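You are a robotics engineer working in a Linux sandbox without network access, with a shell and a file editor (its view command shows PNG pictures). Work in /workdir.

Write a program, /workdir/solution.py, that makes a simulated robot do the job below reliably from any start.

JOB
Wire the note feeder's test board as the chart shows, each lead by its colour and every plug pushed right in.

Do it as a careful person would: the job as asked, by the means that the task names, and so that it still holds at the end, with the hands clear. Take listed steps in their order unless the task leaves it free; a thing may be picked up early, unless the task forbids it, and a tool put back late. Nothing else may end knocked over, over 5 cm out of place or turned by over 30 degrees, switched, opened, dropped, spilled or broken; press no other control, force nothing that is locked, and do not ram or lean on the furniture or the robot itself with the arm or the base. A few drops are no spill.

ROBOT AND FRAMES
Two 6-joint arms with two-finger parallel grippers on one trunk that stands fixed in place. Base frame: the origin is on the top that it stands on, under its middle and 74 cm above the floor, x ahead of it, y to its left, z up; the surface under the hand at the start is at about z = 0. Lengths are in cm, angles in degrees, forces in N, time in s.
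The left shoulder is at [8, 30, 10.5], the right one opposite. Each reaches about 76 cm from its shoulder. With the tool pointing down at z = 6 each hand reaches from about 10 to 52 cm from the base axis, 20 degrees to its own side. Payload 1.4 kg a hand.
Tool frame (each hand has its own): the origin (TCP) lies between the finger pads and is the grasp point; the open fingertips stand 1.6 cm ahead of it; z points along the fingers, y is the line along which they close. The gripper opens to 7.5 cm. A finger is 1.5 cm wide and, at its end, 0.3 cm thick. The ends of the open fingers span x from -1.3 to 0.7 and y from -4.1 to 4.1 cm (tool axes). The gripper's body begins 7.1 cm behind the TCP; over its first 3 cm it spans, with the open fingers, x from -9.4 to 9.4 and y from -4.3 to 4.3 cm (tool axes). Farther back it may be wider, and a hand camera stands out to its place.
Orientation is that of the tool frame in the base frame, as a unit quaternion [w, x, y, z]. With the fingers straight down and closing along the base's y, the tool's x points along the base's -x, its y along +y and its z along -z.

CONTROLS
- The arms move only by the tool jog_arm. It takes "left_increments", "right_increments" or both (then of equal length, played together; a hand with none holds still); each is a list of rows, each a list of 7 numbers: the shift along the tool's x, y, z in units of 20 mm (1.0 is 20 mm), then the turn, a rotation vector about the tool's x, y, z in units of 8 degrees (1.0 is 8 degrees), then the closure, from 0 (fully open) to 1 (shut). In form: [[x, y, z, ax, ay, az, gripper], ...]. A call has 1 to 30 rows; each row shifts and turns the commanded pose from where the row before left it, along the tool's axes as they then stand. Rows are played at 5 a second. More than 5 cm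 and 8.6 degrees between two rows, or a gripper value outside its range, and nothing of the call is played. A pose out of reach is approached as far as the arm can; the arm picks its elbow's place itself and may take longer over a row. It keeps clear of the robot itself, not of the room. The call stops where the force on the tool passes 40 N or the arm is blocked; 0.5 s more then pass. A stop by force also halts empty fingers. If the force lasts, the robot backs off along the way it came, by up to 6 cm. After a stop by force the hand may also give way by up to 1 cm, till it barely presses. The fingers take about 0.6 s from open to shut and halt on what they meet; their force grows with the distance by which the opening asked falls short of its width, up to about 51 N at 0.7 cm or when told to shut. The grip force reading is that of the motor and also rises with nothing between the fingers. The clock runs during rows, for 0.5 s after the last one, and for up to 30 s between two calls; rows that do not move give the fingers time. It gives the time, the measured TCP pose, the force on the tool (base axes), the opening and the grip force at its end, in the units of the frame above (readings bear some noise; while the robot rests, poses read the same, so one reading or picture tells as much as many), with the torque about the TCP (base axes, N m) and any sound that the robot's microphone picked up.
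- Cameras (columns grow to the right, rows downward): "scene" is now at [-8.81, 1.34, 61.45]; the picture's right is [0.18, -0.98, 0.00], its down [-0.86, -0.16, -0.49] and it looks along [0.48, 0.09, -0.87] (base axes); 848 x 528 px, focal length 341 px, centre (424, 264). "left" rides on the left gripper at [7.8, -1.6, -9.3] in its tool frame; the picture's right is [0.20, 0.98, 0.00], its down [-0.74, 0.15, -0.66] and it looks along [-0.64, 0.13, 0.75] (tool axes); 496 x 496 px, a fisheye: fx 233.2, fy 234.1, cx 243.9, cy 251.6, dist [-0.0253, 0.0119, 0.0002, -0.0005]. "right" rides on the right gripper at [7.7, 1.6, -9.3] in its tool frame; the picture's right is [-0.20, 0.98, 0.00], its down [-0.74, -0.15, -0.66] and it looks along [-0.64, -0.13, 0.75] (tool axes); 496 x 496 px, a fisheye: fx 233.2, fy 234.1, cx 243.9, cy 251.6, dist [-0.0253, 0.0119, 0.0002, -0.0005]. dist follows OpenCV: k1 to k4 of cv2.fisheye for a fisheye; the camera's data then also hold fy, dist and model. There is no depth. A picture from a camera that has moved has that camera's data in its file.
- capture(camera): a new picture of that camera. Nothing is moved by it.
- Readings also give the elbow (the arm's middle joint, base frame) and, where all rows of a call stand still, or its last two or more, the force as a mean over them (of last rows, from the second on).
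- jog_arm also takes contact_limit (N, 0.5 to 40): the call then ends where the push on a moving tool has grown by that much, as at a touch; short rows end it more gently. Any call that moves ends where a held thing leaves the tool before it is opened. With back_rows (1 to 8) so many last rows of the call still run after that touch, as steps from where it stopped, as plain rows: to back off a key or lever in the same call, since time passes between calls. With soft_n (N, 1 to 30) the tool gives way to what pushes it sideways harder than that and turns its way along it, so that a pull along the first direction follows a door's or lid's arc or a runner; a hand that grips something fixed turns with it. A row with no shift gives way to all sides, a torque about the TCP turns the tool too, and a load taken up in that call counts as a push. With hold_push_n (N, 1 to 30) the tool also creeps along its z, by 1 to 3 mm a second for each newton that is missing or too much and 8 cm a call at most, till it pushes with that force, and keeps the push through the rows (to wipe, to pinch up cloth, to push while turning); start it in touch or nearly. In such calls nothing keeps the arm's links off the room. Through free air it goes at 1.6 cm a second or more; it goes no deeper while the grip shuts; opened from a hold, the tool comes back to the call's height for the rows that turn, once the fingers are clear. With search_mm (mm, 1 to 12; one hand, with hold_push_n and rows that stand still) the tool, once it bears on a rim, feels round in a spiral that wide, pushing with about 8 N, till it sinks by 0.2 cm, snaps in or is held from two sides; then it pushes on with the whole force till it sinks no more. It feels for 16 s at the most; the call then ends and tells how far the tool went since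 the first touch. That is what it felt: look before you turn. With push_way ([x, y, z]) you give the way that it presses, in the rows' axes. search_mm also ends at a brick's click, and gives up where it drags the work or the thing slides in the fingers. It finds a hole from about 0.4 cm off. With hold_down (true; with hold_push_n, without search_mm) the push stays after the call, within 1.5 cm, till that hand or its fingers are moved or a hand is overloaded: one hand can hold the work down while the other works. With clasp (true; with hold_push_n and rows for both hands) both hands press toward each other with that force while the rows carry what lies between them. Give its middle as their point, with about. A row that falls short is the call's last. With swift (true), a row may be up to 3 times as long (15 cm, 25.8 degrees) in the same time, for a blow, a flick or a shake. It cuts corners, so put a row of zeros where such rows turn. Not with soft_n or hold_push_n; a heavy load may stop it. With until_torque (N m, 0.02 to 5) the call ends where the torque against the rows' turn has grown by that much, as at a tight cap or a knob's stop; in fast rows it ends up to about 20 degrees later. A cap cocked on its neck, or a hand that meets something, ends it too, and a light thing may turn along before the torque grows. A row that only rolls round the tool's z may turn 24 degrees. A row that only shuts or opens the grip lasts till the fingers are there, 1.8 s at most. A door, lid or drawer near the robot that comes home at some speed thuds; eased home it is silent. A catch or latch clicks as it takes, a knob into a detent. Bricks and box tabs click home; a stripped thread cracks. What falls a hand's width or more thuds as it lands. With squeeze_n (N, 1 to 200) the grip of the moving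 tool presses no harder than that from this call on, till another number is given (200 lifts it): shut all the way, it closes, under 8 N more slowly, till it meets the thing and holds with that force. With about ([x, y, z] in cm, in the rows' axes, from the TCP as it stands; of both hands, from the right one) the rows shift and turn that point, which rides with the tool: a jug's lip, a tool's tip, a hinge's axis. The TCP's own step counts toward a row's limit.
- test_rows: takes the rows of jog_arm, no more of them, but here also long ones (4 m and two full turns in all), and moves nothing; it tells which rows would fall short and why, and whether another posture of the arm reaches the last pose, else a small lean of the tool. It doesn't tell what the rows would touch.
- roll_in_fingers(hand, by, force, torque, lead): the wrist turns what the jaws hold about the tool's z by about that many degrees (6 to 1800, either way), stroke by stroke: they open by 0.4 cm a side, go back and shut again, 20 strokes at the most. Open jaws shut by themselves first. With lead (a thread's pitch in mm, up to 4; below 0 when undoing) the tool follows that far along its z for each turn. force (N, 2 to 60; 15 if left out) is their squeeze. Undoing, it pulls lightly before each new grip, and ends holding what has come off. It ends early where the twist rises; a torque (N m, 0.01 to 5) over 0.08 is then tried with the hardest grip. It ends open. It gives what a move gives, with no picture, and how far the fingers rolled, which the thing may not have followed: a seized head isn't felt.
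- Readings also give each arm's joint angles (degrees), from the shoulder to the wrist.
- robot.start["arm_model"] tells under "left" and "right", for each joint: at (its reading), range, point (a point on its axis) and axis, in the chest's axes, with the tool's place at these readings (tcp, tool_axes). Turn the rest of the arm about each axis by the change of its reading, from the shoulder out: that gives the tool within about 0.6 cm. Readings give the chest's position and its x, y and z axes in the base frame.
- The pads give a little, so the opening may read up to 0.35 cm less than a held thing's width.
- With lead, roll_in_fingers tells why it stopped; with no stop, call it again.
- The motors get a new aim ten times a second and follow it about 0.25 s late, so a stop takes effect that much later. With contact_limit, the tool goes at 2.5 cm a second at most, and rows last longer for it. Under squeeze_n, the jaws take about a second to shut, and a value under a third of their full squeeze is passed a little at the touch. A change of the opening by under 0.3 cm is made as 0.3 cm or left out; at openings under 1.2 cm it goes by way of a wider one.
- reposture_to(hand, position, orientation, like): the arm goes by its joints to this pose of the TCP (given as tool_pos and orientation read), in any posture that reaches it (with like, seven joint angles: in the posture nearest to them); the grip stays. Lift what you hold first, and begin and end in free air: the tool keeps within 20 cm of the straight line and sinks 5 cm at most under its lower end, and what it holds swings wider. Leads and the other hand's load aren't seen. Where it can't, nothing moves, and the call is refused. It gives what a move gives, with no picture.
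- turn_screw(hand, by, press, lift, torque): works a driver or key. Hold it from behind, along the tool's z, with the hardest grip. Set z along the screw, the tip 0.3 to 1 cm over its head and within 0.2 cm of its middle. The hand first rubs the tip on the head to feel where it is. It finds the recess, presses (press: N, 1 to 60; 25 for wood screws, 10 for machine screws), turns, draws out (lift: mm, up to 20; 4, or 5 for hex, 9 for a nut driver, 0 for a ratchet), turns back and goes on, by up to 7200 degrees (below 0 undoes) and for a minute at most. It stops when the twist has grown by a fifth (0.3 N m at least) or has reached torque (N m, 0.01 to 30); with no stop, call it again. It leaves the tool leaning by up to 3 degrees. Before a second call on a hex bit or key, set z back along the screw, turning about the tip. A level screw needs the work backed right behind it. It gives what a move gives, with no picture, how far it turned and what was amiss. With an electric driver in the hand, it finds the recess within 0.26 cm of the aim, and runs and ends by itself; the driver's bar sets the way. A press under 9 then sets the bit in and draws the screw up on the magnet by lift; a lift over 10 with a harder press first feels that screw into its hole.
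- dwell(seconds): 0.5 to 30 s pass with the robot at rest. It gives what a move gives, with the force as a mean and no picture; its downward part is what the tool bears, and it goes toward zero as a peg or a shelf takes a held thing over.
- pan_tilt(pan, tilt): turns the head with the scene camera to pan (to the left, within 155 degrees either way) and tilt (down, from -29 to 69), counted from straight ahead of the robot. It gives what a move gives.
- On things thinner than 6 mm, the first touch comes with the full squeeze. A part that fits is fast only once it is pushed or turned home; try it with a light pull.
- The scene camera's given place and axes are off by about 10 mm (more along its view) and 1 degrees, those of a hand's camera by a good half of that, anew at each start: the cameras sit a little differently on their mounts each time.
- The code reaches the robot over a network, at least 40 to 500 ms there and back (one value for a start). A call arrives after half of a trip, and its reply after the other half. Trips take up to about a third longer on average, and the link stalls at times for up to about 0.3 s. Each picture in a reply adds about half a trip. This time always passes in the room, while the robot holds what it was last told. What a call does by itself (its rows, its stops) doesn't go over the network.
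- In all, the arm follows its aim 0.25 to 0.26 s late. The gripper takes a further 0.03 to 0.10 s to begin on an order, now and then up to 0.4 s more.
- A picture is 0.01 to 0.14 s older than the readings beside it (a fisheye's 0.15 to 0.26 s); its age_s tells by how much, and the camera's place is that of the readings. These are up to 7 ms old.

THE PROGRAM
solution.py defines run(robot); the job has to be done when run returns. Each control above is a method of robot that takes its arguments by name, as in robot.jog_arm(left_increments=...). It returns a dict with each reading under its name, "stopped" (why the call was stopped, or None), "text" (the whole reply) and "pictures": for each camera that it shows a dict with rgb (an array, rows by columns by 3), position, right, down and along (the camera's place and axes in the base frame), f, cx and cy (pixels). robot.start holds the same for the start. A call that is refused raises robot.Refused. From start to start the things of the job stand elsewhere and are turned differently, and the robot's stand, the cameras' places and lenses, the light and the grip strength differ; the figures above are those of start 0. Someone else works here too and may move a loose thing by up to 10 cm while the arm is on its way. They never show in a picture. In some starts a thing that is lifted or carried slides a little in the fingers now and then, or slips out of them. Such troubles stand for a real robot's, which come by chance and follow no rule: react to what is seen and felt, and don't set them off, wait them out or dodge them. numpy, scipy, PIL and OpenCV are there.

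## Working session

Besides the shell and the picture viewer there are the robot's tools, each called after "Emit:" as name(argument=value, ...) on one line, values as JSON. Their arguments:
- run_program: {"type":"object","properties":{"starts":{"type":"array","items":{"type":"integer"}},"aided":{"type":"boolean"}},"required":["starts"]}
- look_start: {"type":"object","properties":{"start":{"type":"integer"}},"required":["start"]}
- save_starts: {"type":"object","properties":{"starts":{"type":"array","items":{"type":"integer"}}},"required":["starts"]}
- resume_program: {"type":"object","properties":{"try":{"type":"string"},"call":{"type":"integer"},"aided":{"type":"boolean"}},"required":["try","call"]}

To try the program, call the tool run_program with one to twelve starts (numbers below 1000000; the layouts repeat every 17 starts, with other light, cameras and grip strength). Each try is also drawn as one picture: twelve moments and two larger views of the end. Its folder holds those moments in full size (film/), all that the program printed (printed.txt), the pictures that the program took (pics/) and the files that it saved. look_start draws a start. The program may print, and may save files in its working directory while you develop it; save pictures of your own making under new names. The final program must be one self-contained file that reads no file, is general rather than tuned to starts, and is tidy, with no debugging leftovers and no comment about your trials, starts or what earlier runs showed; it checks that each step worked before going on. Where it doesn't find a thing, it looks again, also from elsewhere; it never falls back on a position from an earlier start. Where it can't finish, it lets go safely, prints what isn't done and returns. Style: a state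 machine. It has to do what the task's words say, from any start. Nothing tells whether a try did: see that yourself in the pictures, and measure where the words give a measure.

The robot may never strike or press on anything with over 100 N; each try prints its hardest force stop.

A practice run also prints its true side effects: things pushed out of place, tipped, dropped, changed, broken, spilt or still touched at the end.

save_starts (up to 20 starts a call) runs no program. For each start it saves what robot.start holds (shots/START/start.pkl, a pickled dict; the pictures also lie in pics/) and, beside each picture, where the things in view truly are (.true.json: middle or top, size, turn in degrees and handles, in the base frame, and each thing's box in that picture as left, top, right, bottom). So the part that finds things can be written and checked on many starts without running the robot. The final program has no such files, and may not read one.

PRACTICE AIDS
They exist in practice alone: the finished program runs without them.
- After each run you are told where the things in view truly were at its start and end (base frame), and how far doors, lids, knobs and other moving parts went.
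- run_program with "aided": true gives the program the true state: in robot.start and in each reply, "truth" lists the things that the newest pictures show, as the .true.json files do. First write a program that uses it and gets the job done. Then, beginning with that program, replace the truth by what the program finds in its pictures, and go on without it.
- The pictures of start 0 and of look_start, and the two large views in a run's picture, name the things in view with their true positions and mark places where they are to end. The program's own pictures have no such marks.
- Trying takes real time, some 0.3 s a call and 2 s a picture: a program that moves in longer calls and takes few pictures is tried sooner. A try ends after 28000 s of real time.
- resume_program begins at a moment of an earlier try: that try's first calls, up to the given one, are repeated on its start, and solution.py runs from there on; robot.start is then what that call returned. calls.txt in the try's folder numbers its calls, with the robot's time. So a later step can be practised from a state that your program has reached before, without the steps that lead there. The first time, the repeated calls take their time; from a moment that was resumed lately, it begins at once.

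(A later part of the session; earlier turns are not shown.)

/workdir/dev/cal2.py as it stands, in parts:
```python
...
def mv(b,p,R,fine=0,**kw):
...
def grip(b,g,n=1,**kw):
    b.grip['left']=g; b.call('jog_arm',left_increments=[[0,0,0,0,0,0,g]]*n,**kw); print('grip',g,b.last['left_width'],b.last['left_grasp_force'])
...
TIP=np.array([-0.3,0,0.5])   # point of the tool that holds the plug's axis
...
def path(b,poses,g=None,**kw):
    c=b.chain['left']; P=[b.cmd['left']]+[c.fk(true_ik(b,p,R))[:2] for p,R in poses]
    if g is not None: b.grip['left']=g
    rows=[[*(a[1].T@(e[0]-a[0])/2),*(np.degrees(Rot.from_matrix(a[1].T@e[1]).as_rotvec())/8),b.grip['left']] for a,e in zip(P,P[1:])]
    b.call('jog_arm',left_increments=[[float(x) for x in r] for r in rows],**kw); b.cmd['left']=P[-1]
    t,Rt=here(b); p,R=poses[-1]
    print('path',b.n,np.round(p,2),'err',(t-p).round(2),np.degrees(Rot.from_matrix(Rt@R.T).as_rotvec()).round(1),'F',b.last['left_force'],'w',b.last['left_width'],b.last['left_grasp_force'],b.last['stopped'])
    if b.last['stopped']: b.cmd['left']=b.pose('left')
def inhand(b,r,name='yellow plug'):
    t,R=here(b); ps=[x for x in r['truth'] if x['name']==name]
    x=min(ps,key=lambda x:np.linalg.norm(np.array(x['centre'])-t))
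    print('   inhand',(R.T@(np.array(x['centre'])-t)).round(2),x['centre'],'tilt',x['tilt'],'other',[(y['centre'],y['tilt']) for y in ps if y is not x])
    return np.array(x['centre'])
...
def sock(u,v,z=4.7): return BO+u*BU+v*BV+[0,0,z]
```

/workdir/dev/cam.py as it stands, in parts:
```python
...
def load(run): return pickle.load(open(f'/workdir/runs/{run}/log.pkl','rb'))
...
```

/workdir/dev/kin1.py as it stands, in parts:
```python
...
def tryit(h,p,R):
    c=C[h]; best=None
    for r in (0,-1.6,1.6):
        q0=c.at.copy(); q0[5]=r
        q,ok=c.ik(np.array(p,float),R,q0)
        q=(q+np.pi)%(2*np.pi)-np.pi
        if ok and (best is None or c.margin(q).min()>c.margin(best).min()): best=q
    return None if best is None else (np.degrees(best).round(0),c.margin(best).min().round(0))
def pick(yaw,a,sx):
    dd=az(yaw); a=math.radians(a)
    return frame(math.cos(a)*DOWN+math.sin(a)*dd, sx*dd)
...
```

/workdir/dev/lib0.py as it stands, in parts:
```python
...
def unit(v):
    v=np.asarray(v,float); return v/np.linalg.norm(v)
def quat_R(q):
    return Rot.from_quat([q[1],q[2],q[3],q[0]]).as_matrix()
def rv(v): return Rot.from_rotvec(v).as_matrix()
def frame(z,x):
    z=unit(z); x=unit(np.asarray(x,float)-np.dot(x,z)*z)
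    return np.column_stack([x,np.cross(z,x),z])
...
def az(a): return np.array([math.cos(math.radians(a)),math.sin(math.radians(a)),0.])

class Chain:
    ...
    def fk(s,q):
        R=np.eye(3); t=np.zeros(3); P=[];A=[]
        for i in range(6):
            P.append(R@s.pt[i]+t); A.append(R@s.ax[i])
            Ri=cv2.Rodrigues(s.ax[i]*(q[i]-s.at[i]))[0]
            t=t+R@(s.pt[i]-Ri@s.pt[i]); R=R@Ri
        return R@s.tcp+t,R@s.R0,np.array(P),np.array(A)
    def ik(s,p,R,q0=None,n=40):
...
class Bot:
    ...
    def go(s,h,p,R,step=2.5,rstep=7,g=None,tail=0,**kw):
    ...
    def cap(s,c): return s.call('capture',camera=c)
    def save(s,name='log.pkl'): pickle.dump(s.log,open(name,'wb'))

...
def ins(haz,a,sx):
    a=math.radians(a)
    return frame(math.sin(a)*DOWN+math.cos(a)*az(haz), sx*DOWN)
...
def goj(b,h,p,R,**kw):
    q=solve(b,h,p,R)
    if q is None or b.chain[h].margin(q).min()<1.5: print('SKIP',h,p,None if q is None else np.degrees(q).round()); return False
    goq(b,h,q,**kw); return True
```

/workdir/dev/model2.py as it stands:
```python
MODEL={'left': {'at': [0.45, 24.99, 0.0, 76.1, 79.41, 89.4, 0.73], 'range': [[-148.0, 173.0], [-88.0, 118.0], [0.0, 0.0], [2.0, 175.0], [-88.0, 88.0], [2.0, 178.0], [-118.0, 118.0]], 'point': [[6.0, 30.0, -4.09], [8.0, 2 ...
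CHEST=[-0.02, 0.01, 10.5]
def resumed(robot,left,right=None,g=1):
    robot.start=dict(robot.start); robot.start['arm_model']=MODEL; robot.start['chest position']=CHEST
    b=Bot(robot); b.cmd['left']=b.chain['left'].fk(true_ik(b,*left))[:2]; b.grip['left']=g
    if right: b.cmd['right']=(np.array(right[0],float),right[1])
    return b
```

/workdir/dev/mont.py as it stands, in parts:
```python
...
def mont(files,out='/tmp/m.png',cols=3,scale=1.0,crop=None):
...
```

View /tmp/m.png

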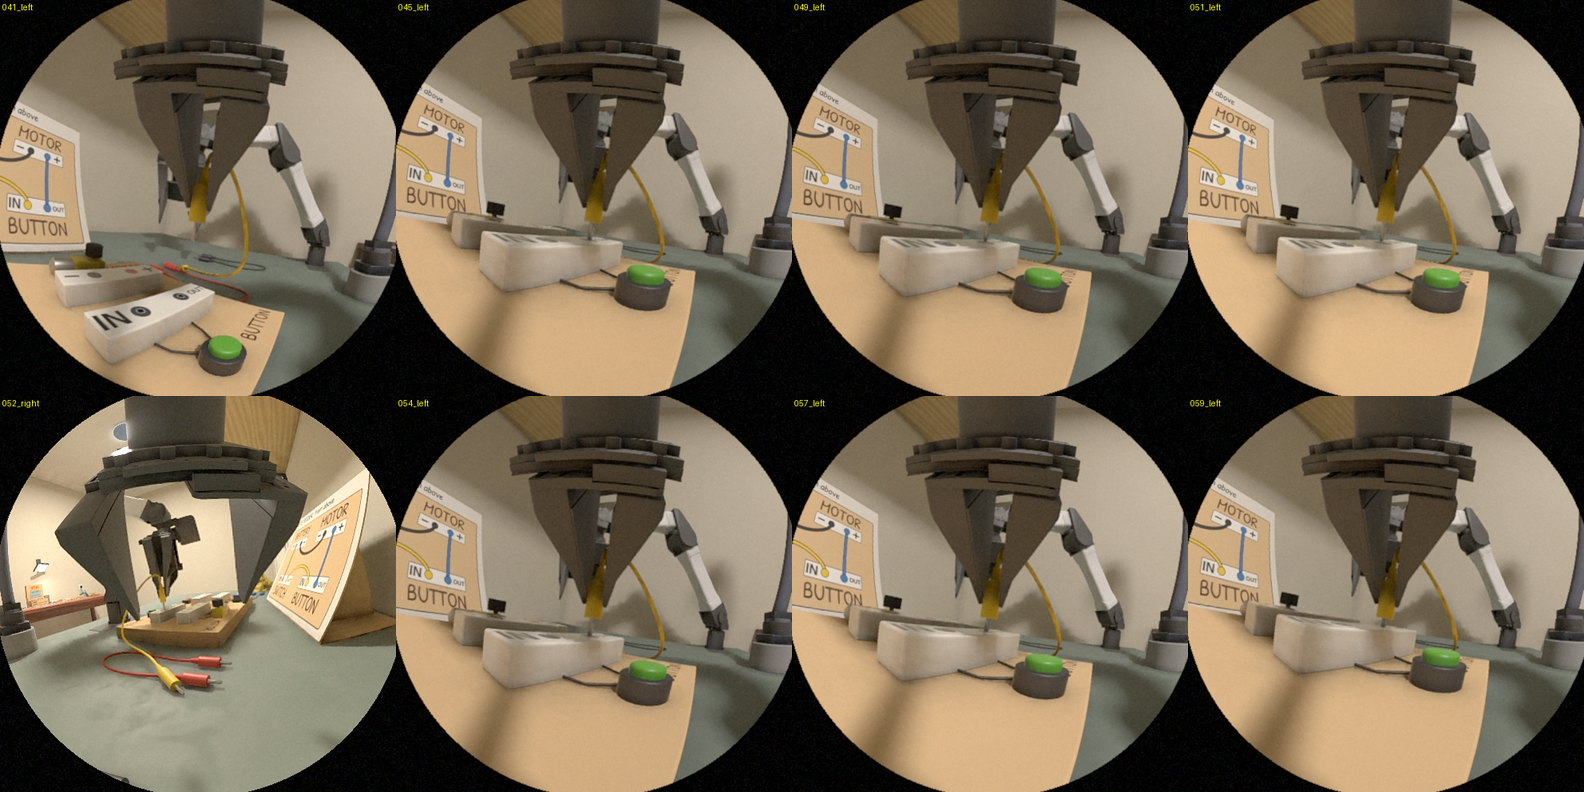

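```bash
cd /workdir/dev; python3 -c "
from mont import mont
import numpy as np
from PIL import Image
ims=[np.array(Image.open(f'../shots/{n}/pics/000_scene.png').convert('RGB')) for n in range(1,17)]
mont(ims,cols=4,scale=0.55,out='/tmp/m.png')
"; cat ../shots/3/pics/000_left.json; cat mont.py; python3 - <<'E'
import pickle
s=pickle.load(open('/workdir/shots/3/start.pkl','rb'))
print({k:v for k,v in s['pictures']['left'].items() if k!='rgb'})
print([k for k in s]); print(s['left_tool_pos'],s['left_orientation'])
E
python3 -c "import cv2,scipy,numpy;print(cv2.__version__,scipy.__version__,numpy.__version__)"
```

```text
{"position": [32.04, 27.94, 21.02], "right": [-0.2018, 0.9794, -0.0063], "down": [0.7489, 0.1585, 0.6434], "along": [0.6311, 0.1251, -0.7654], "f": 233.2, "cx": 243.9, "cy": 251.6, "fy": 234.1, "dist": [-0.0253, 0.0119, 0.0002, -0.0005], "model": "fisheye", "age_s": 0.246}import sys
from PIL import Image, ImageDraw
def mont(files,out='/tmp/m.png',cols=3,scale=1.0,crop=None):
    ims=[Image.open(f).convert('RGB') if isinstance(f,str) else Image.fromarray(f) for f in files]
    if crop: ims=[i.crop(crop) for i in ims]
    ims=[i.resize((int(i.width*scale),int(i.height*scale)),Image.LANCZOS) for i in ims]
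    w=max(i.width for i in ims); h=max(i.height for i in ims)
    im=Image.new('RGB',(w*min(cols,len(ims)),h*((len(ims)+cols-1)//cols)))
    for k,i in enumerate(ims):
        if isinstance(files[k],str): ImageDraw.Draw(i).text((3,3),files[k].split('/')[-1],fill=(255,255,0))
        im.paste(i,((k%cols)*w,(k//cols)*h))
    im.save(out)
if __name__=='__main__':
    mont(sys.argv[3:],cols=int(sys.argv[1]),scale=float(sys.argv[2]))
{'position': array([32.04, 27.94, 21.02]), 'right': array([-0.2018,  0.9794, -0.0063]), 'down': array([0.7489, 0.1585, 0.6434]), 'along': array([ 0.6311,  0.1251, -0.7654]), 'f': 233.2, 'cx': 243.9, 'cy': 251.6, 'fy': 234.1, 'dist': array([-0.0253,  0.0119,  0.0002, -0.0005]), 'model': 'fisheye', 'age_s': 0.246}
['stopped', 'text', 'time', 'left_tool_pos', 'left_orientation', 'left_force', 'left_ft_torque', 'left_width', 'left_grasp_force', 'left_joint angles', 'left_elbow', 'right_tool_pos', 'right_orientation', 'right_force', 'right_ft_torque', 'right_width', 'right_grasp_force', 'right_joint angles', 'right_elbow', 'chest position', 'chest axes', 'head pan, tilt', 'pictures', 'arm_model']
[39.63, 29.48, 11.54] [-0.008, 0.0, 1.0, -0.005]
4.12.0 1.16.1 2.3.5
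```

View /tmp/m.png

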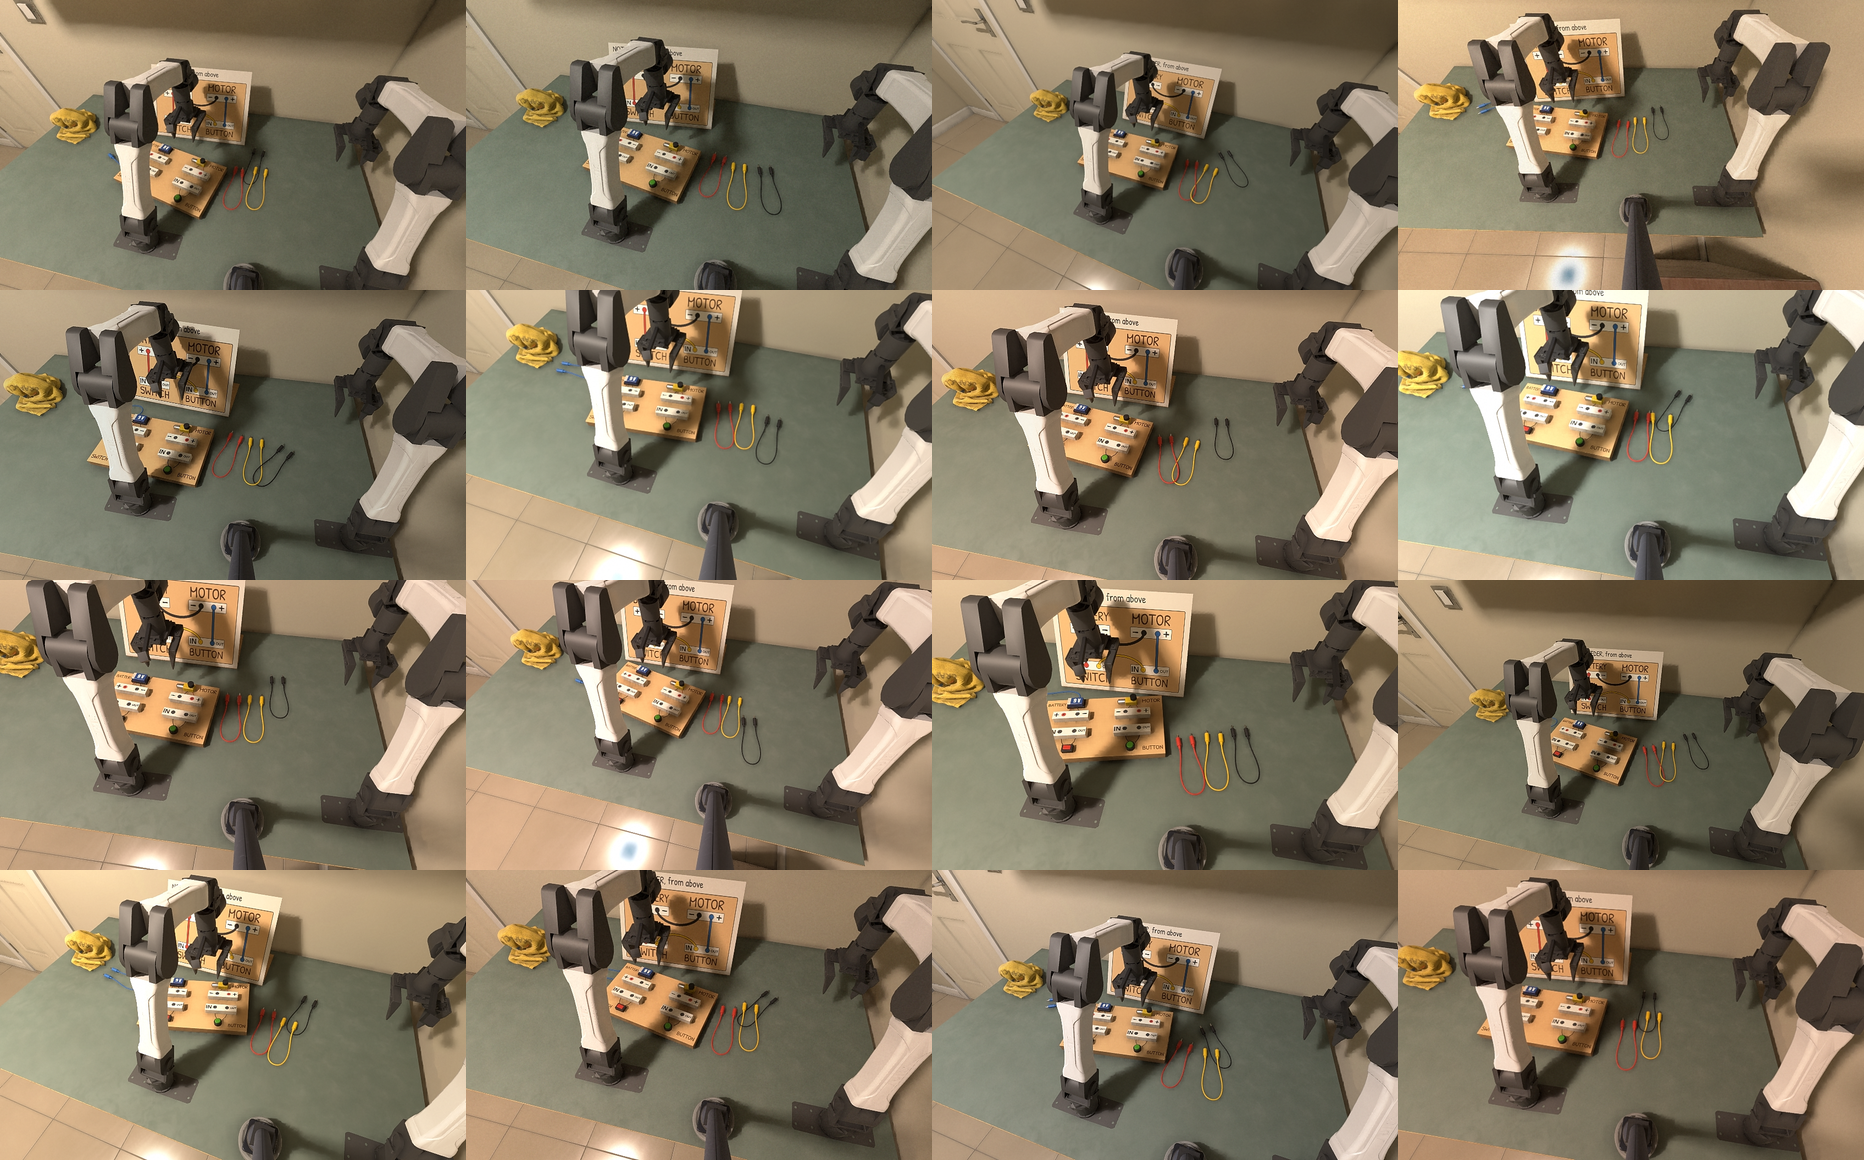

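```bash
cd /workdir; sed -n 36,62p runs/012_start2/calls.txt | cut -c1-170; cat dev/f2.py; cat dev/kin1.py | head -40
```

```text
36 50.9 s capture
37 52.3 s jog_arm
38 53.4 s jog_arm
39 53.8 s capture
40 55.0 s jog_arm
41 55.4 s capture
42 55.9 s capture
43 57.2 s jog_arm
44 57.5 s capture
45 58.7 s jog_arm
46 59.1 s capture
47 60.3 s jog_arm
48 60.7 s capture
49 61.2 s capture
50 62.5 s jog_arm
51 63.0 s capture
52 64.2 s jog_arm
53 64.6 s capture
54 65.8 s jog_arm
55 66.1 s capture
56 66.6 s capture
57 67.9 s jog_arm
58 68.2 s capture
59 69.5 s jog_arm
60 69.9 s capture
61 71.1 s jog_arm
62 71.4 s capture
from cam import *
st=pickle.load(open('../shots/2/start.pkl','rb'))
C=Chain(st['arm_model']['left'],np.array(st['chest position']))
E=[];T=[]
for run in ('004_start2','013_start2','015_start2','011_start2','006_start2'):
    for n,kw,r,t in load(run):
        if n=='jog_arm' and 'left_increments' in kw and 'qcmd' in r:
            q0=np.radians(np.array(r['left_joint angles'])[[0,1,3,4,5,6]])
            q=C.ik(np.array(r['left_tool_pos']),quat_R(r['left_orientation']),q0)[0]
            t,R,P,A=C.fk(q); tau=np.cross(A,(t-P)/100)@np.array(r['left_force'])+A@np.array(r['left_ft_torque'])
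            E.append(q-r['qcmd']);T.append(tau)
E=np.array(E);T=np.array(T); k=np.abs(E).max(1)<0.12; E=E[k];T=T[k]
for j in range(6):
    p=np.polyfit(T[:,j],np.degrees(E[:,j]),1); print(j,'deg/Nm',p.round(3),'K',(57.3/p[0]).round(1),'res',np.std(np.degrees(E[:,j])-np.polyval(p,T[:,j])).round(3),'range',T[:,j].min().round(2),T[:,j].max().round(2))
from lib0 import *
d=pickle.load(open('../shots/0/start.pkl','rb'))
C={h:Chain(d['arm_model'][h],np.array(d['chest position'])) for h in('left','right')}
def tryit(h,p,R):
    c=C[h]; best=None
    for r in (0,-1.6,1.6):
        q0=c.at.copy(); q0[5]=r
        q,ok=c.ik(np.array(p,float),R,q0)
        q=(q+np.pi)%(2*np.pi)-np.pi
        if ok and (best is None or c.margin(q).min()>c.margin(best).min()): best=q
    return None if best is None else (np.degrees(best).round(0),c.margin(best).min().round(0))
def pick(yaw,a,sx):
    dd=az(yaw); a=math.radians(a)
    return frame(math.cos(a)*DOWN+math.sin(a)*dd, sx*dd)
def ins(haz,a,sx):
    a=math.radians(a)
    return frame(math.sin(a)*DOWN+math.cos(a)*az(haz), sx*DOWN)
if __name__=='__main__':
  for sx,a in((-1,35),(1,55)):
    print('pick',sx,a)
    for h,p in (('left',(37,3,1)),('left',(30,8,1)),('left',(45,-10,1)),('left',(40,62,1)),('left',(30,52,1)),('right',(37,3,1))):
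        print(h,p,[(y,(lambda r: None if r is None else int(r[1]))(tryit(h,p,pick(y,a,sx)))) for y in range(-180,180,20)])
    print('ins',sx,a)
    for p in ((22,19,7),(35,19,7),(22,40,7),(35,42,7),(28,30,7)):
        print(p,[(y,(lambda r: None if r is None else int(r[1]))(tryit('left',p,ins(y,a,sx)))) for y in range(-180,180,20)])
```

```bash
cd /workdir/dev; cat > f3.py <<'E'
from cam import *
L=load('012_start2')
exec(open('model2.py').read().split('def resumed')[0])
C=Chain(MODEL['left'],np.array(CHEST))
# integrate the increments from the first sync point
cmd=None
rows=[]
for n,kw,r,t in L:
    if n=='jog_arm' and 'left_increments' in kw:
        if 'qcmd' in r: cmd=C.fk(r['qcmd'])[:2]
        else:
            p,R=cmd
            for x in kw['left_increments']:
                p=p+R@(2*np.array(x[:3])); R=R@rv(np.radians(8*np.array(x[3:6])))
            cmd=(p,R)
        if r['stopped']: break
        q0=np.radians(np.array(r['left_joint angles'])[[0,1,3,4,5,6]])
        q=C.ik(np.array(r['left_tool_pos']),quat_R(r['left_orientation']),q0)[0]
        qc=C.ik(*cmd,q)[0]
        t,R,P,A=C.fk(q); tau=np.cross(A,(t-P)/100)@np.array(r['left_force'])+A@np.array(r['left_ft_torque'])
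        tF=np.cross(A,(t-P)/100)@np.array([0,0,1.])
        print(np.degrees(q-qc).round(2),tau.round(2),r['left_force'],r['left_ft_torque'])
print(tF.round(3))
E
python3 f3.py; python3 - <<'E'
import sys; sys.path.insert(0,'/workdir/dev')
import os; os.chdir('/workdir/dev')
from kin1 import *
for sx,a in((1,0),(1,33),(1,25),(-1,0),(-1,45)):
    print('pick',sx,a)
    for h,p in (('left',(40,3,1)),('left',(32,3,1)),('left',(24,3,1)),('left',(16,5,1)),('left',(38,56,1)),('left',(30,56,1)),('left',(22,56,1))):
        print(h,p,[y for y in range(-180,180,10) if (lambda r: r is not None and r[1]>2)(tryit(h,p,pick(y,a,sx)))])
E
```

```text
[ 0.51 -0.84  0.96 -0.58  0.78  0.77] [-0.02 -0.04 -0.03  0.05  0.02  0.  ] [-0.3, 0.3, 0.3] [0.01, 0.01, -0.02]
[ 0.38 -0.72 -0.04  0.05  0.93  0.66] [ 0.31 -0.2  -0.2   0.22 -0.38  0.13] [-0.5, -1.6, 1.9] [0.01, 0.09, 0.04]
[ 0.46 -0.87  0.26 -0.35  0.72  1.09] [ 0.11 -0.21 -0.44 -0.03 -0.25  0.05] [0.5, -1.0, 1.6] [0.05, 0.06, 0.05]
[ 0.41 -0.68  0.62 -0.82  0.52  1.37] [ 0.37  0.1   0.53  0.35 -0.09  0.08] [-1.4, -1.3, -0.3] [0.01, 0.02, -0.01]
[ 0.17 -0.21  0.85 -0.88 -0.18  0.68] [ 0.22  0.05  0.12 -0.01 -0.08 -0.02] [0.2, -1.2, -0.5] [0.02, -0.03, 0.0]
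[ 0.39 -0.37  0.99 -1.17 -0.    1.09] [0.35 0.25 0.81 0.3  0.06 0.03] [-1.3, -1.3, -1.7] [0.02, -0.04, 0.0]
[ 0.17 -0.11 -0.06 -0.16  0.06  0.31] [-0.05 -0.08 -0.24 -0.11 -0.06 -0.03] [0.5, 0.1, 0.4] [-0.02, -0.01, -0.01]
[ 0.18 -0.46 -0.54  0.78 -0.01  0.27] [-0.17 -0.45 -0.73  0.01 -0.13  0.01] [-0.5, 1.2, 3.1] [0.07, 0.05, -0.03]
[ 0.22 -0.76 -0.64  1.03 -0.17  0.51] [-0.28 -0.78 -1.18  0.09 -0.27  0.05] [-1.2, 1.9, 5.4] [0.09, 0.07, -0.01]
[ 0.04 -0.84 -1.06  1.71 -0.22  0.34] [-0.18 -0.84 -1.15  0.26 -0.39  0.14] [-1.8, 1.4, 6.2] [0.1, 0.12, 0.03]
[ 0.2  -1.52 -1.35  2.07 -0.27  1.14] [-0.52 -1.64 -2.14  0.36 -0.53  0.11] [-3.9, 4.1, 11.2] [0.2, 0.08, -0.01]
[-0.34 -2.01 -1.78  3.21 -0.87  0.97] [-0.66 -1.77 -2.12  0.72 -0.57  0.24] [-5.9, 5.7, 13.1] [0.15, 0.17, -0.04]
[-0.25 -1.97 -1.84  3.34 -0.9   1.17] [-0.78 -1.98 -2.58  0.57 -0.58  0.19] [-5.4, 6.2, 14.4] [0.25, 0.18, -0.06]
[-0.43 -2.38 -2.56  4.5  -1.09  1.97] [-1.69 -2.79 -3.71  0.77 -0.53  0.26] [-8.1, 12.0, 20.4] [0.25, 0.25, -0.1]
[-1.02 -2.89 -3.03  5.72 -1.8   1.82] [-1.39 -3.43 -4.03  1.25 -1.01  0.36] [-11.4, 11.4, 25.0] [0.39, 0.21, -0.05]
[-1.17 -3.43 -3.65  6.93 -2.25  1.86] [-1.91 -3.76 -4.25  1.42 -0.94  0.35] [-13.8, 15.2, 27.2] [0.29, 0.14, -0.1]
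[ 0.    -0.153 -0.254 -0.017 -0.121  0.001]
pick 1 0
left (40, 3, 1) [-180, -170, -160, -150, -140, -130, -120, -110, -100, 30, 40, 50, 60, 70, 80, 90, 100, 110, 120, 130, 140, 150, 160, 170]
left (32, 3, 1) [-180, -170, -160, -150, -140, -130, -120, -110, 20, 30, 40, 50, 60, 70, 80, 90, 100, 110, 120, 130, 140, 150, 160, 170]
left (24, 3, 1) [-180, -170, -160, -150, -140, -130, -120, 10, 20, 30, 40, 50, 60, 70, 80, 90, 100, 110, 120, 130, 140, 150, 160, 170]
left (16, 5, 1) [-180, -170, -160, -150, -140, -130, -10, 0, 10, 20, 30, 40, 50, 60, 70, 80, 90, 100, 110, 120, 130, 140, 150, 160, 170]
left (38, 56, 1) [-180, -170, -160, -150, -140, -130, -120, -110, -100, -90, -80, -70, -60, -50, -40, -30, -20, 100, 110, 120, 130, 140, 150, 160, 170]
left (30, 56, 1) [-180, -170, -160, -150, -140, -130, -120, -110, -100, -90, -80, -70, -60, -50, -40, -30, -20, 110, 120, 130, 140, 150, 160, 170]
left (22, 56, 1) [-180, -170, -160, -150, -140, -130, -120, -110, -100, -90, -80, -70, -60, -50, -40, -30, -20, -10, 0, 120, 130, 140, 150, 160, 170]
pick 1 33
left (40, 3, 1) [-140, -130, -120, -110, -100, 20, 30, 40, 50, 60]
left (32, 3, 1) [-160, -150, -140, -130, -120, -110, -100, 10, 20, 30, 40, 50, 60, 70]
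left (24, 3, 1) [-180, -170, -160, -150, -140, -130, -120, -110, 0, 10, 20, 30, 40, 50, 60, 70, 170]
left (16, 5, 1) [-180, -170, -160, -150, -140, -130, -120, -20, -10, 0, 10, 20, 30, 40, 50, 60, 70, 80, 90, 100, 110, 120, 130, 140, 150, 160, 170]
left (38, 56, 1) [-60, -50, -40, -30, -20, 100, 110, 120, 130, 140]
left (30, 56, 1) [-70, -60, -50, -40, -30, -20, -10, 100, 110, 120, 130, 140, 150, 160, 170]
left (22, 56, 1) [-180, -170, -160, -80, -70, -60, -50, -40, -30, -20, -10, 0, 10, 110, 120, 130, 140, 150, 160, 170]
pick 1 25
left (40, 3, 1) [-140, -130, -120, -110, -100, 20, 30, 40, 50, 60, 70]
left (32, 3, 1) [-170, -160, -150, -140, -130, -120, -110, -100, 10, 20, 30, 40, 50, 60, 70, 80]
left (24, 3, 1) [-180, -170, -160, -150, -140, -130, -120, -110, 0, 10, 20, 30, 40, 50, 60, 70, 80, 90, 100, 110, 140, 150, 160, 170]
left (16, 5, 1) [-180, -170, -160, -150, -140, -130, -120, -20, -10, 0, 10, 20, 30, 40, 50, 60, 70, 80, 90, 100, 110, 120, 130, 140, 150, 160, 170]
left (38, 56, 1) [-70, -60, -50, -40, -30, -20, 100, 110, 120, 130, 140, 150]
left (30, 56, 1) [-180, -90, -80, -70, -60, -50, -40, -30, -20, -10, 100, 110, 120, 130, 140, 150, 160, 170]
left (22, 56, 1) [-180, -170, -160, -150, -140, -130, -120, -110, -100, -90, -80, -70, -60, -50, -40, -30, -20, -10, 0, 10, 110, 120, 130, 140, 150, 160, 170]
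pick -1 0
left (40, 3, 1) [-150, -140, -130, -120, -110, -100, -90, -80, -70, -60, -50, -40, -30, -20, -10, 0, 10, 20, 30, 40, 50, 60, 70, 80]
left (32, 3, 1) [-160, -150, -140, -130, -120, -110, -100, -90, -80, -70, -60, -50, -40, -30, -20, -10, 0, 10, 20, 30, 40, 50, 60, 70]
left (24, 3, 1) [-170, -160, -150, -140, -130, -120, -110, -100, -90, -80, -70, -60, -50, -40, -30, -20, -10, 0, 10, 20, 30, 40, 50, 60]
left (16, 5, 1) [-180, -170, -160, -150, -140, -130, -120, -110, -100, -90, -80, -70, -60, -50, -40, -30, -20, -10, 0, 10, 20, 30, 40, 50, 170]
left (38, 56, 1) [-80, -70, -60, -50, -40, -30, -20, -10, 0, 10, 20, 30, 40, 50, 60, 70, 80, 90, 100, 110, 120, 130, 140, 150, 160]
left (30, 56, 1) [-70, -60, -50, -40, -30, -20, -10, 0, 10, 20, 30, 40, 50, 60, 70, 80, 90, 100, 110, 120, 130, 140, 150, 160]
left (22, 56, 1) [-180, -60, -50, -40, -30, -20, -10, 0, 10, 20, 30, 40, 50, 60, 70, 80, 90, 100, 110, 120, 130, 140, 150, 160, 170]
pick -1 45
left (40, 3, 1) [-130, -120, -110, -100, -90, -80, -70, -60, -50, -40, -30, -20, -10, 0, 10, 20, 30, 40, 50]
left (32, 3, 1) [-140, -130, -120, -110, -100, -90, -80, -70, -60, -50, -40, -30, -20, -10, 0, 10, 20, 30, 40]
left (24, 3, 1) [-150, -140, -130, -120, -110, -100, -90, -80, -70, -60, -50, -40, -30, -20, -10, 0, 10, 20, 30]
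left (16, 5, 1) [-150, -140, -130, -120, -110, -100, -90, -80, -70, -60, -50, -40, -30, -20, -10, 0, 10, 20]
left (38, 56, 1) [-50, -40, -30, -20, -10, 0, 10, 20, 30, 40, 50, 60, 70, 80, 90, 100, 110, 120, 130]
left (30, 56, 1) [-40, -30, -20, -10, 0, 10, 20, 30, 40, 50, 60, 70, 80, 90, 100, 110, 120, 130, 140]
left (22, 56, 1) [-30, -20, -10, 0, 10, 20, 30, 40, 50, 60, 70, 80, 90, 100, 110, 120, 130, 140, 150]
```

```bash
cd /workdir/dev; cat > e13.py <<'E'
def loose(b,cam='scene'):
    r=b.cap(cam); ps=[x for x in r['truth'] if x['name']=='yellow plug']
    x=min(ps,key=lambda x:x['centre'][2]); print('   LOOSE',x['centre'],'yaw',x['yaw'],'tilt',x['tilt'],[ (y['centre']) for y in ps if y is not x])
    return x
def run(robot):
  A=35
  R=ins(-72,A-2,1)
  b=resumed(robot,(sock(9,-3,15)-R@TIP,R),((40,1,9),pick(115,45,-1)))
  b.cmd['left']=(np.array([25.94,22.89,5.67]),b.cmd['left'][1])
  try:
    p,Rc=b.cmd['left']
    b.go('left',p+[0,0,1.8],Rc); grip(b,0.7)
    p,Rc=b.cmd['left']
    b.go('left',p-3*Rc[:,2]+[0,0,1],Rc); b.cap('left')
    b.go('left',p-3*Rc[:,2]+[0,0,10],Rc); b.cap('right')
    goj(b,'right',(36,-25,14),pick(70,45,-1))
    x=loose(b); P=np.array(x['centre']); P[2]=0
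    yaw=x['yaw']+90
    if math.cos(math.radians(yaw+60))<0: yaw-=180
    print('pin yaw',yaw); sx=-1
    for S,y2 in (((31,5,0),25),((25,4,0),-150),((33,4,0),45)):
        R=pick(yaw,0,sx)
        mv(b,P+[0,0,10],R,g=0.55); b.cap('left')
        mv(b,P+[0,0,3],R,fine=1); mv(b,P+[0,0,0.7],R)
        grip(b,1,squeeze_n=200); inhand(b,b.cap('left'))
        mv(b,P+[0,0,4],R)
        S=np.array(S,float); R=pick(y2,0,sx)
        mv(b,S+[0,0,4],R); mv(b,S+[0,0,1.2],R); loose(b,'left')
        grip(b,0.55); loose(b,'left')
        mv(b,S+[0,0,9],R); x=loose(b,'left'); b.cap('scene'); b.cap('right')
        P=np.array(x['centre']); P[2]=0; yaw=x['yaw']+90
        if math.cos(math.radians(yaw-y2))<0: yaw-=180
        yaw=(yaw+180)%360-180
        print('pin yaw',yaw,'placed',y2)
  finally:
    b.save()
E
cat lib0.py cal2.py model2.py e13.py > ../solution.py
```

```text
(no output)
```

Emit:
resume_program(try="012_start2", call=54, aided=true)

```text
start 2: the program crashed; ended at 122 s after 41 calls; force stops 0; side effects: none; picture: runs/016_start2/film.png
truly, at the start (base frame, cm): red lead middle [29.1, 7.1, 0.3]; red plug middle [38.8, 8.1, 0.6], turned 73.0 degrees; red plug middle [38.3, 4.1, 0.6], turned -85.0 degrees; yellow lead middle [27.2, -2.1, 0.3]; yellow plug middle [36.6, 0.6, 0.6], turned 83.0 degrees; yellow plug middle [36.9, -3.4, 0.6], turned -74.0 degrees; blue lead middle [41.1, 59.9, 0.3]; blue plug middle [43.9, 69.3, 0.6], turned 140.0 degrees; blue plug middle [47.4, 67.3, 0.6], turned -17.0 degrees; black lead middle [28.2, -12.6, 0.3]; black plug middle [37.1, -8.5, 0.6], turned 92.0 degrees; black plug middle [38.0, -12.4, 0.6], turned -65.0 degrees; test board middle [30.6, 32.2, 3.0], turned -97.0 degrees; wiring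 chart middle [59.9, 34.1, 13.3], turned -84.0 degrees
truly, at the end (base frame, cm): red lead middle [25.3, 9.3, 0.3]; red plug middle [35.6, 8.3, 0.6], turned -16.0 degrees; red plug middle [33.4, 6.2, 0.6], turned 70.0 degrees; yellow lead middle [23.0, 14.1, 4.0]; yellow plug middle [26.3, 21.6, 5.8], turned -81.0 degrees; yellow plug middle [31.3, 4.6, 0.7], turned 62.0 degrees; blue plug middle [43.9, 69.3, 0.6], turned 140.0 degrees; blue plug middle [47.4, 67.3, 0.6], turned -17.0 degrees; black lead middle [28.2, -12.6, 0.3]; black plug middle [37.1, -8.5, 0.6], turned 92.0 degrees; black plug middle [38.0, -12.4, 0.6], turned -65.0 degrees; test board middle [30.6, 32.2, 3.0], turned -97.0 degrees
.4  4. ] err [-0.26  0.11 -0.75] [0.2 0.9 0. ] F [-0.6, 0.6, -1.3] w 2.32 59.7 None
mv 16 [31.  5.  4.] err [-0.25 -0.14 -0.41] [ 0.5  1.  -1. ] F [2.3, -2.4, -0.2] w 2.32 60.4 None
mv 17 [31.   5.   1.2] err [-0.07 -0.22  0.61] [-0.5 -0.3 -0.7] F [0.4, -0.1, 1.2] w 2.32 60.2 None
   LOOSE [31.2, 4.4, 1.0] yaw 118.0 tilt 80 [[26.3, 21.6, 5.8]]
grip 0.55 3.42 0.2
   LOOSE [31.2, 4.6, 0.7] yaw 64.0 tilt 85 [[26.3, 21.6, 5.8]]
mv 21 [31.  5.  9.] err [-0.39 -0.05 -0.79] [ 0.4  0.9 -0.7] F [-1.0, 1.3, -2.6] w 3.42 0.3 None
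   LOOSE [31.0, 4.8, 0.7] yaw 64.0 tilt 86 [[26.3, 21.6, 5.8]]
pin yaw -26.0 placed 25
mv 25 [31.   4.8 10. ] err [ 0.   -0.02  0.23] [-0.6 -0.3  0.8] F [-1.0, 2.1, -0.9] w 3.42 0.0 None
mv 28 [31.   4.8  3. ] err [-0.05  0.04 -0.17] [-0.1  0.3 -0.3] F [0.4, -0.1, 1.0] w 3.42 0.2 None
mv 29 [31.   4.8  0.7] err [-0.   -0.04  1.98] [-0.5 -0.  -0. ] F [2.8, -2.7, 11.4] w 3.4 0.0 None
grip 1 0.0 45.3
   inhand [-0.03  0.3   2.11] [31.4, 4.8, 0.6] tilt 90 other [([26.3, 21.6, 5.8], 1)]
mv 32 [31.   4.8  4. ] err [-0.04  0.05  0.02] [-0.3 -0.2 -0.1] F [-2.0, 1.7, -0.5] w 0.0 45.1 None
mv 33 [25.  4.  4.] err [-0.06  0.2  -0.19] [0.8 0.6 0.4] F [1.6, -3.5, 0.1] w 0.0 45.4 None
mv 34 [25.   4.   1.2] err [ 0.03 -0.01  0.61] [-0.7 -0.3  0.5] F [0.5, -0.6, 0.8] w 0.0 44.8 None
   LOOSE [31.3, 4.6, 0.7] yaw 62.0 tilt 87 [[26.3, 21.6, 5.8]]
grip 0.55 3.4 0.1
   LOOSE [31.3, 4.6, 0.7] yaw 62.0 tilt 88 [[26.3, 21.6, 5.8]]
mv 38 [25.  4.  9.] err [-0.    0.21 -0.77] [0.8 0.5 0.4] F [0.8, -0.1, -2.4] w 3.4 0.0 None
   LOOSE [31.3, 4.6, 0.7] yaw 62.0 tilt 88 [[26.3, 21.6, 5.8]]
pin yaw 152.0 placed -150
Traceback (most recent call last):
  File "solution.py", line 200, in run
    mv(b,P+[0,0,10],R,g=0.55); b.cap('left')
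    ~~^^^^^^^^^^^^^^^^^^^^^^^
  File "solution.py", line 140, in mv
    q=true_ik(b,p,R); qc=q.copy()
  File "solution.py", line 135, in true_ik
    if q is None or b.chain['left'].margin(q-CAL['off']).min()<1.5: raise RuntimeError(f'unreachable {p} {None if q is None else np.degrees(q).round()}')
                                                                    ^^^^^^^^^^^^^^^^^^^^^^^^^^^^^^^^^^^^^^^^^^^^^^^^^^^^^^^^^^^^^^^^^^^^^^^^^^^^^^^^^^^^^
RuntimeError: unreachable [31.3  4.6 10. ] [  47.    9.  100.   71.   90. -161.]
```

```bash
cd /workdir/dev; head -22 ../runs/016_start2/printed.txt | cut -c1-200; python3 show.py 016 left,right -c 5 -s 0.75 -r 0:15
```

```text
go left t=66.8 to [25.94 22.89  7.47] err [-0.11 -0.16 -0.2 ] rot [-0.7  0.1  0.3] F [-1.3, -2.4, -2.3] w 1.12 q [-13.9, -23.5, 0.0, 145.0, 50.7, 31.9, -80.5] stop None
grip 0.7 2.21 0.1
go left t=69.3 to [25.13 25.3  10.06] err [-0.27 -0.23 -0.32] rot [-0.3  0.5 -0.2] F [-0.8, -1.9, -1.3] w 2.21 q [-22.3, -20.4, 0.0, 137.1, 70.2, 32.3, -97.4] stop None
SKIP out of reach left [25.12911439 25.29841407 19.06436703] -3.3331768718427566
goq right t=74.0 to [ 36. -25.  14.] err [ 0.05  0.01 -0.23] dq [-0.   0.8 -0.3  0.5 -0.  -0.6] F [1.2, 0.4, 0.3] w 7.51 stop None
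   LOOSE [35.7, 3.4, 0.9] yaw 59.0 tilt 77 [[26.3, 21.6, 5.8]]
pin yaw -31.0
mv 8 [35.7  3.4 10. ] err [-0.08 -0.04  0.28] [-1.2 -0.1 -0.3] F [-4.4, 3.5, -2.6] w 3.42 0.0 None
mv 11 [35.7  3.4  3. ] err [0.07 0.05 0.08] [-0.  -0.2  0.1] F [-3.1, 2.8, 0.4] w 3.42 0.0 None
mv 12 [35.7  3.4  0.7] err [-0.02  0.    0.89] [-0.1 -0.1  0. ] F [-1.1, 1.9, 3.1] w 3.4 0.1 None
grip 1 2.32 60.1
   inhand [-0.03 -0.33  0.86] [35.5, 3.0, 0.8] tilt 80 other [([26.3, 21.6, 5.8], 1)]
mv 15 [35.7  3.4  4. ] err [-0.26  0.11 -0.75] [0.2 0.9 0. ] F [-0.6, 0.6, -1.3] w 2.32 59.7 None
mv 16 [31.  5.  4.] err [-0.25 -0.14 -0.41] [ 0.5  1.  -1. ] F [2.3, -2.4, -0.2] w 2.32 60.4 None
mv 17 [31.   5.   1.2] err [-0.07 -0.22  0.61] [-0.5 -0.3 -0.7] F [0.4, -0.1, 1.2] w 2.32 60.2 None
   LOOSE [31.2, 4.4, 1.0] yaw 118.0 tilt 80 [[26.3, 21.6, 5.8]]
grip 0.55 3.42 0.2
   LOOSE [31.2, 4.6, 0.7] yaw 64.0 tilt 85 [[26.3, 21.6, 5.8]]
mv 21 [31.  5.  9.] err [-0.39 -0.05 -0.79] [ 0.4  0.9 -0.7] F [-1.0, 1.3, -2.6] w 3.42 0.3 None
   LOOSE [31.0, 4.8, 0.7] yaw 64.0 tilt 86 [[26.3, 21.6, 5.8]]
pin yaw -26.0 placed 25
mv 25 [31.   4.8 10. ] err [ 0.   -0.02  0.23] [-0.6 -0.3  0.8] F [-1.0, 2.1, -0.9] w 3.42 0.0 None
14
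```

View /tmp/m.png

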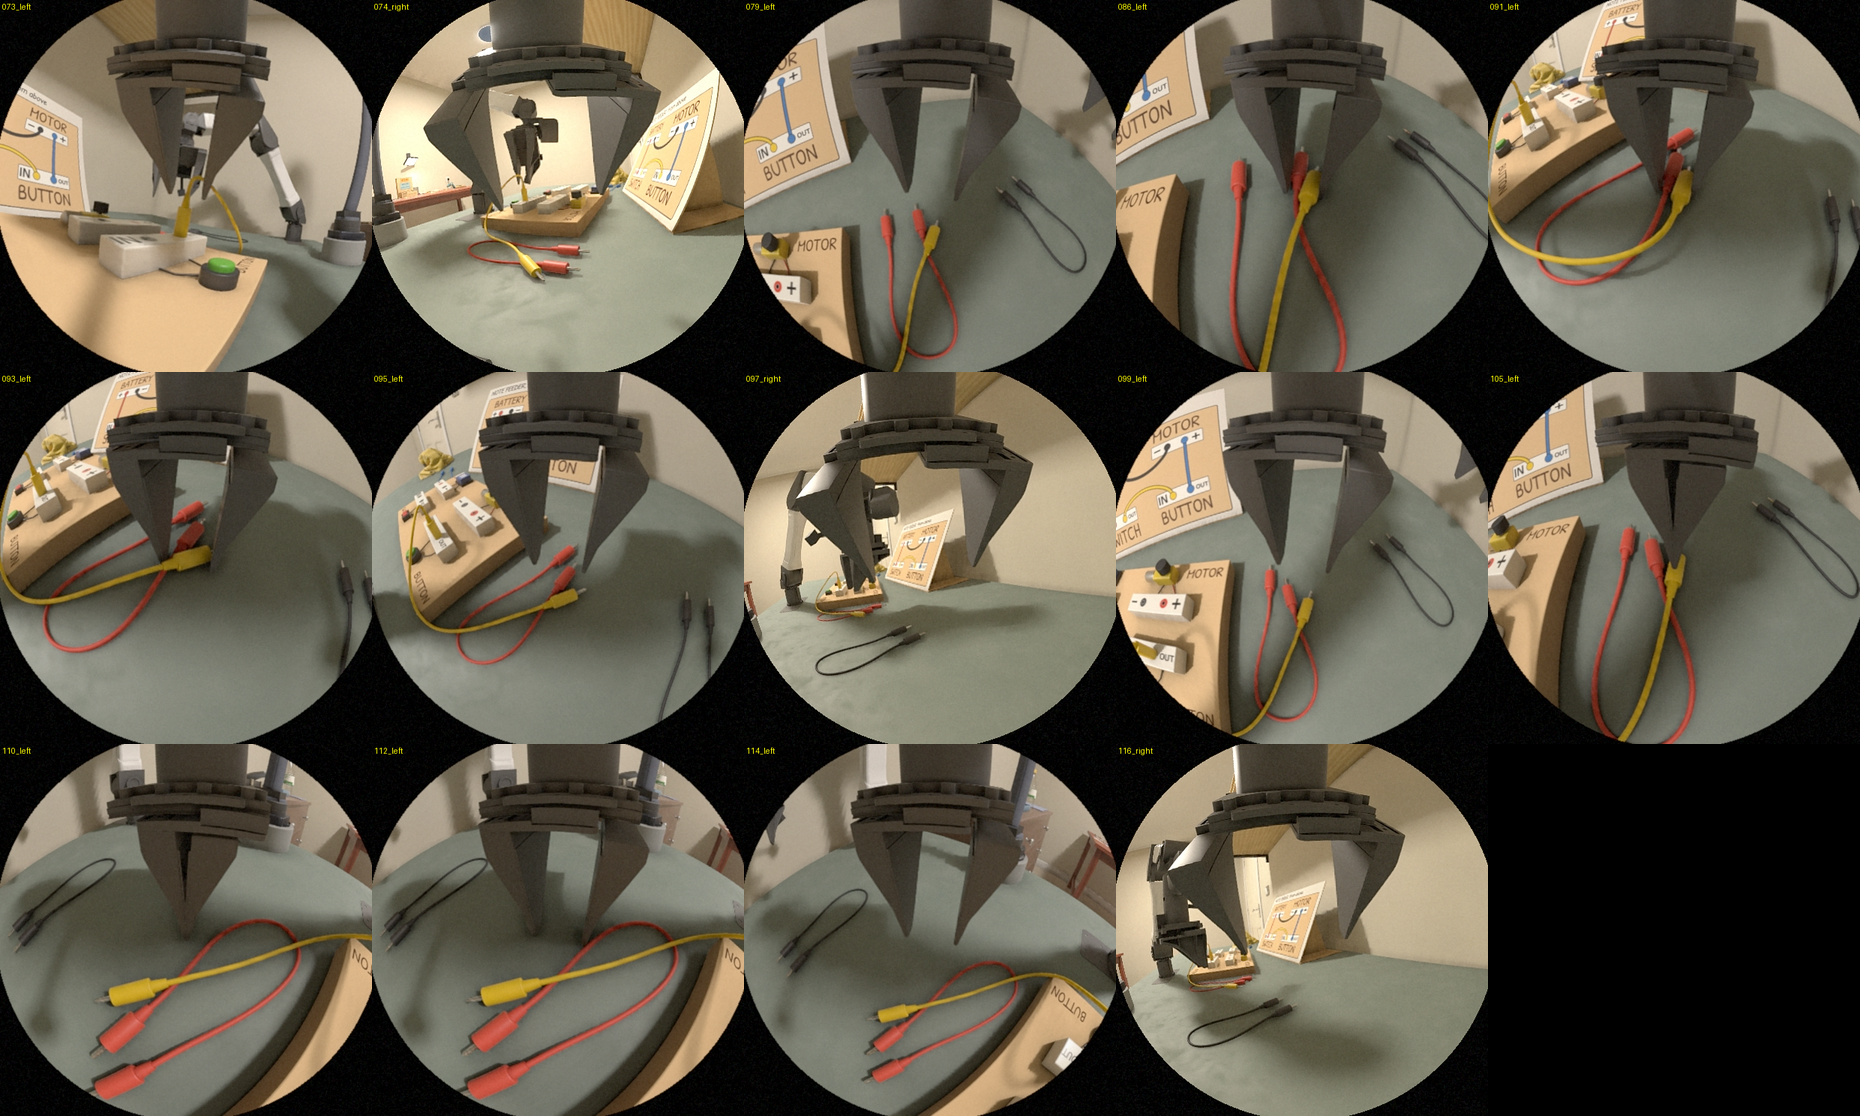

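```bash
cd /workdir/dev; cat > kin2.py <<'E'
from kin1 import *
def grasp(d,up,a,sx):
    # d: pin direction, up: side the hand comes from, a: lean
    a=math.radians(a); up=unit(up-d*(up@d))
    return frame(-math.cos(a)*up+math.sin(a)*d, sx*d)
def m(h,p,R):
    r=tryit(h,p,R); return -99 if r is None else int(r[1])
for S in ((33,5,15),(28,5,15),(38,8,15),(33,20,20),(25,20,20),(38,22,20),(28,28,20)):
    S=np.array(S,float); best=[]
    for yd in range(-130,-59,10):
      for pitch in (-15,0,15):
        d=az(yd)*math.cos(math.radians(pitch))+np.array([0,0,1])*math.sin(math.radians(pitch))
        for t in (15,30,45,60):
            up=np.array([0,0,1.])*math.cos(math.radians(t))-az(yd+90)*math.sin(math.radians(t))
            l=[m('left',S,grasp(d,up,0,1)),m('left',S,grasp(d,up,0,-1)),m('left',S,grasp(d,up,62,1))]
            if min(l)<3: continue
            up=unit(up-d*(up@d)); side=np.cross(up,d)
            for off in (0,20,40):
              for s in (1,-1):
                z=-d*math.cos(math.radians(off))+side*math.sin(math.radians(off))
                r=m('right',S+2.5*d,frame(z,s*np.cross(up,z)))
                best.append((min(l+[r]),yd,pitch,t,off,s,l,r))
    best.sort(reverse=True); print(S); [print('   ',b) for b in best[:5]]
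E
timeout 560 python3 kin2.py
```

```text
[33.  5. 15.]
    (21, -120, 0, 30, 0, 1, [21, 42, 22], 23)
    (19, -120, 0, 15, 0, 1, [21, 22, 19], 19)
    (18, -120, 0, 45, 0, 1, [22, 48, 18], 23)
    (18, -130, 0, 45, 0, 1, [32, 38, 18], 21)
    (15, -120, 0, 60, 0, 1, [23, 36, 15], 23)
[28.  5. 15.]
    (16, -120, 0, 60, 0, 1, [18, 34, 16], 16)
    (15, -120, 0, 45, 0, 1, [15, 49, 19], 16)
    (15, -120, 0, 30, 0, 1, [15, 39, 22], 15)
    (14, -120, 0, 15, 0, 1, [15, 22, 25], 14)
    (14, -130, 0, 45, 0, 1, [27, 44, 17], 14)
[38.  8. 15.]
    (19, -110, 0, 45, 0, 1, [20, 49, 19], 29)
    (19, -110, 0, 30, 0, 1, [19, 41, 22], 27)
    (19, -110, 0, 15, 0, 1, [19, 20, 24], 25)
    (17, -110, 0, 60, 0, 1, [21, 40, 17], 31)
    (17, -120, 0, 45, 0, 1, [30, 39, 17], 28)
[33. 20. 20.]
    (16, -100, 0, 45, 20, 1, [26, 44, 16], 16)
    (16, -100, 0, 45, 0, 1, [26, 44, 16], 45)
    (14, -90, 0, 60, 0, 1, [15, 40, 14], 45)
    (14, -100, -15, 60, 0, 1, [34, 34, 25], 14)
    (13, -90, 0, 45, 20, 1, [13, 41, 18], 16)
[25. 20. 20.]
    (11, -100, -15, 60, 0, 1, [20, 30, 15], 11)
    (10, -100, -15, 45, 0, 1, [14, 22, 11], 10)
    (6, -100, 0, 60, 20, 1, [18, 37, 6], 8)
    (6, -100, 0, 60, 0, 1, [18, 37, 6], 44)
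    (5, -100, -15, 30, 0, 1, [11, 11, 5], 8)
[38. 22. 20.]
    (20, -90, 0, 30, 20, 1, [20, 29, 22], 28)
    (20, -90, 0, 30, 0, 1, [20, 29, 22], 41)
    (19, -90, -15, 60, 0, 1, [32, 38, 27], 19)
    (19, -100, -15, 60, 0, 1, [37, 28, 24], 19)
    (18, -90, 0, 45, 20, 1, [21, 48, 18], 22)
[28. 28. 20.]
    (14, -80, -15, 60, 0, 1, [25, 33, 14], 20)
    (10, -80, -15, 45, 0, 1, [19, 25, 10], 20)
    (8, -70, 0, 30, 40, 1, [8, 17, 9], 13)
    (8, -70, 0, 30, 20, 1, [8, 17, 9], 31)
    (8, -70, 0, 30, 0, 1, [8, 17, 9], 30)
```

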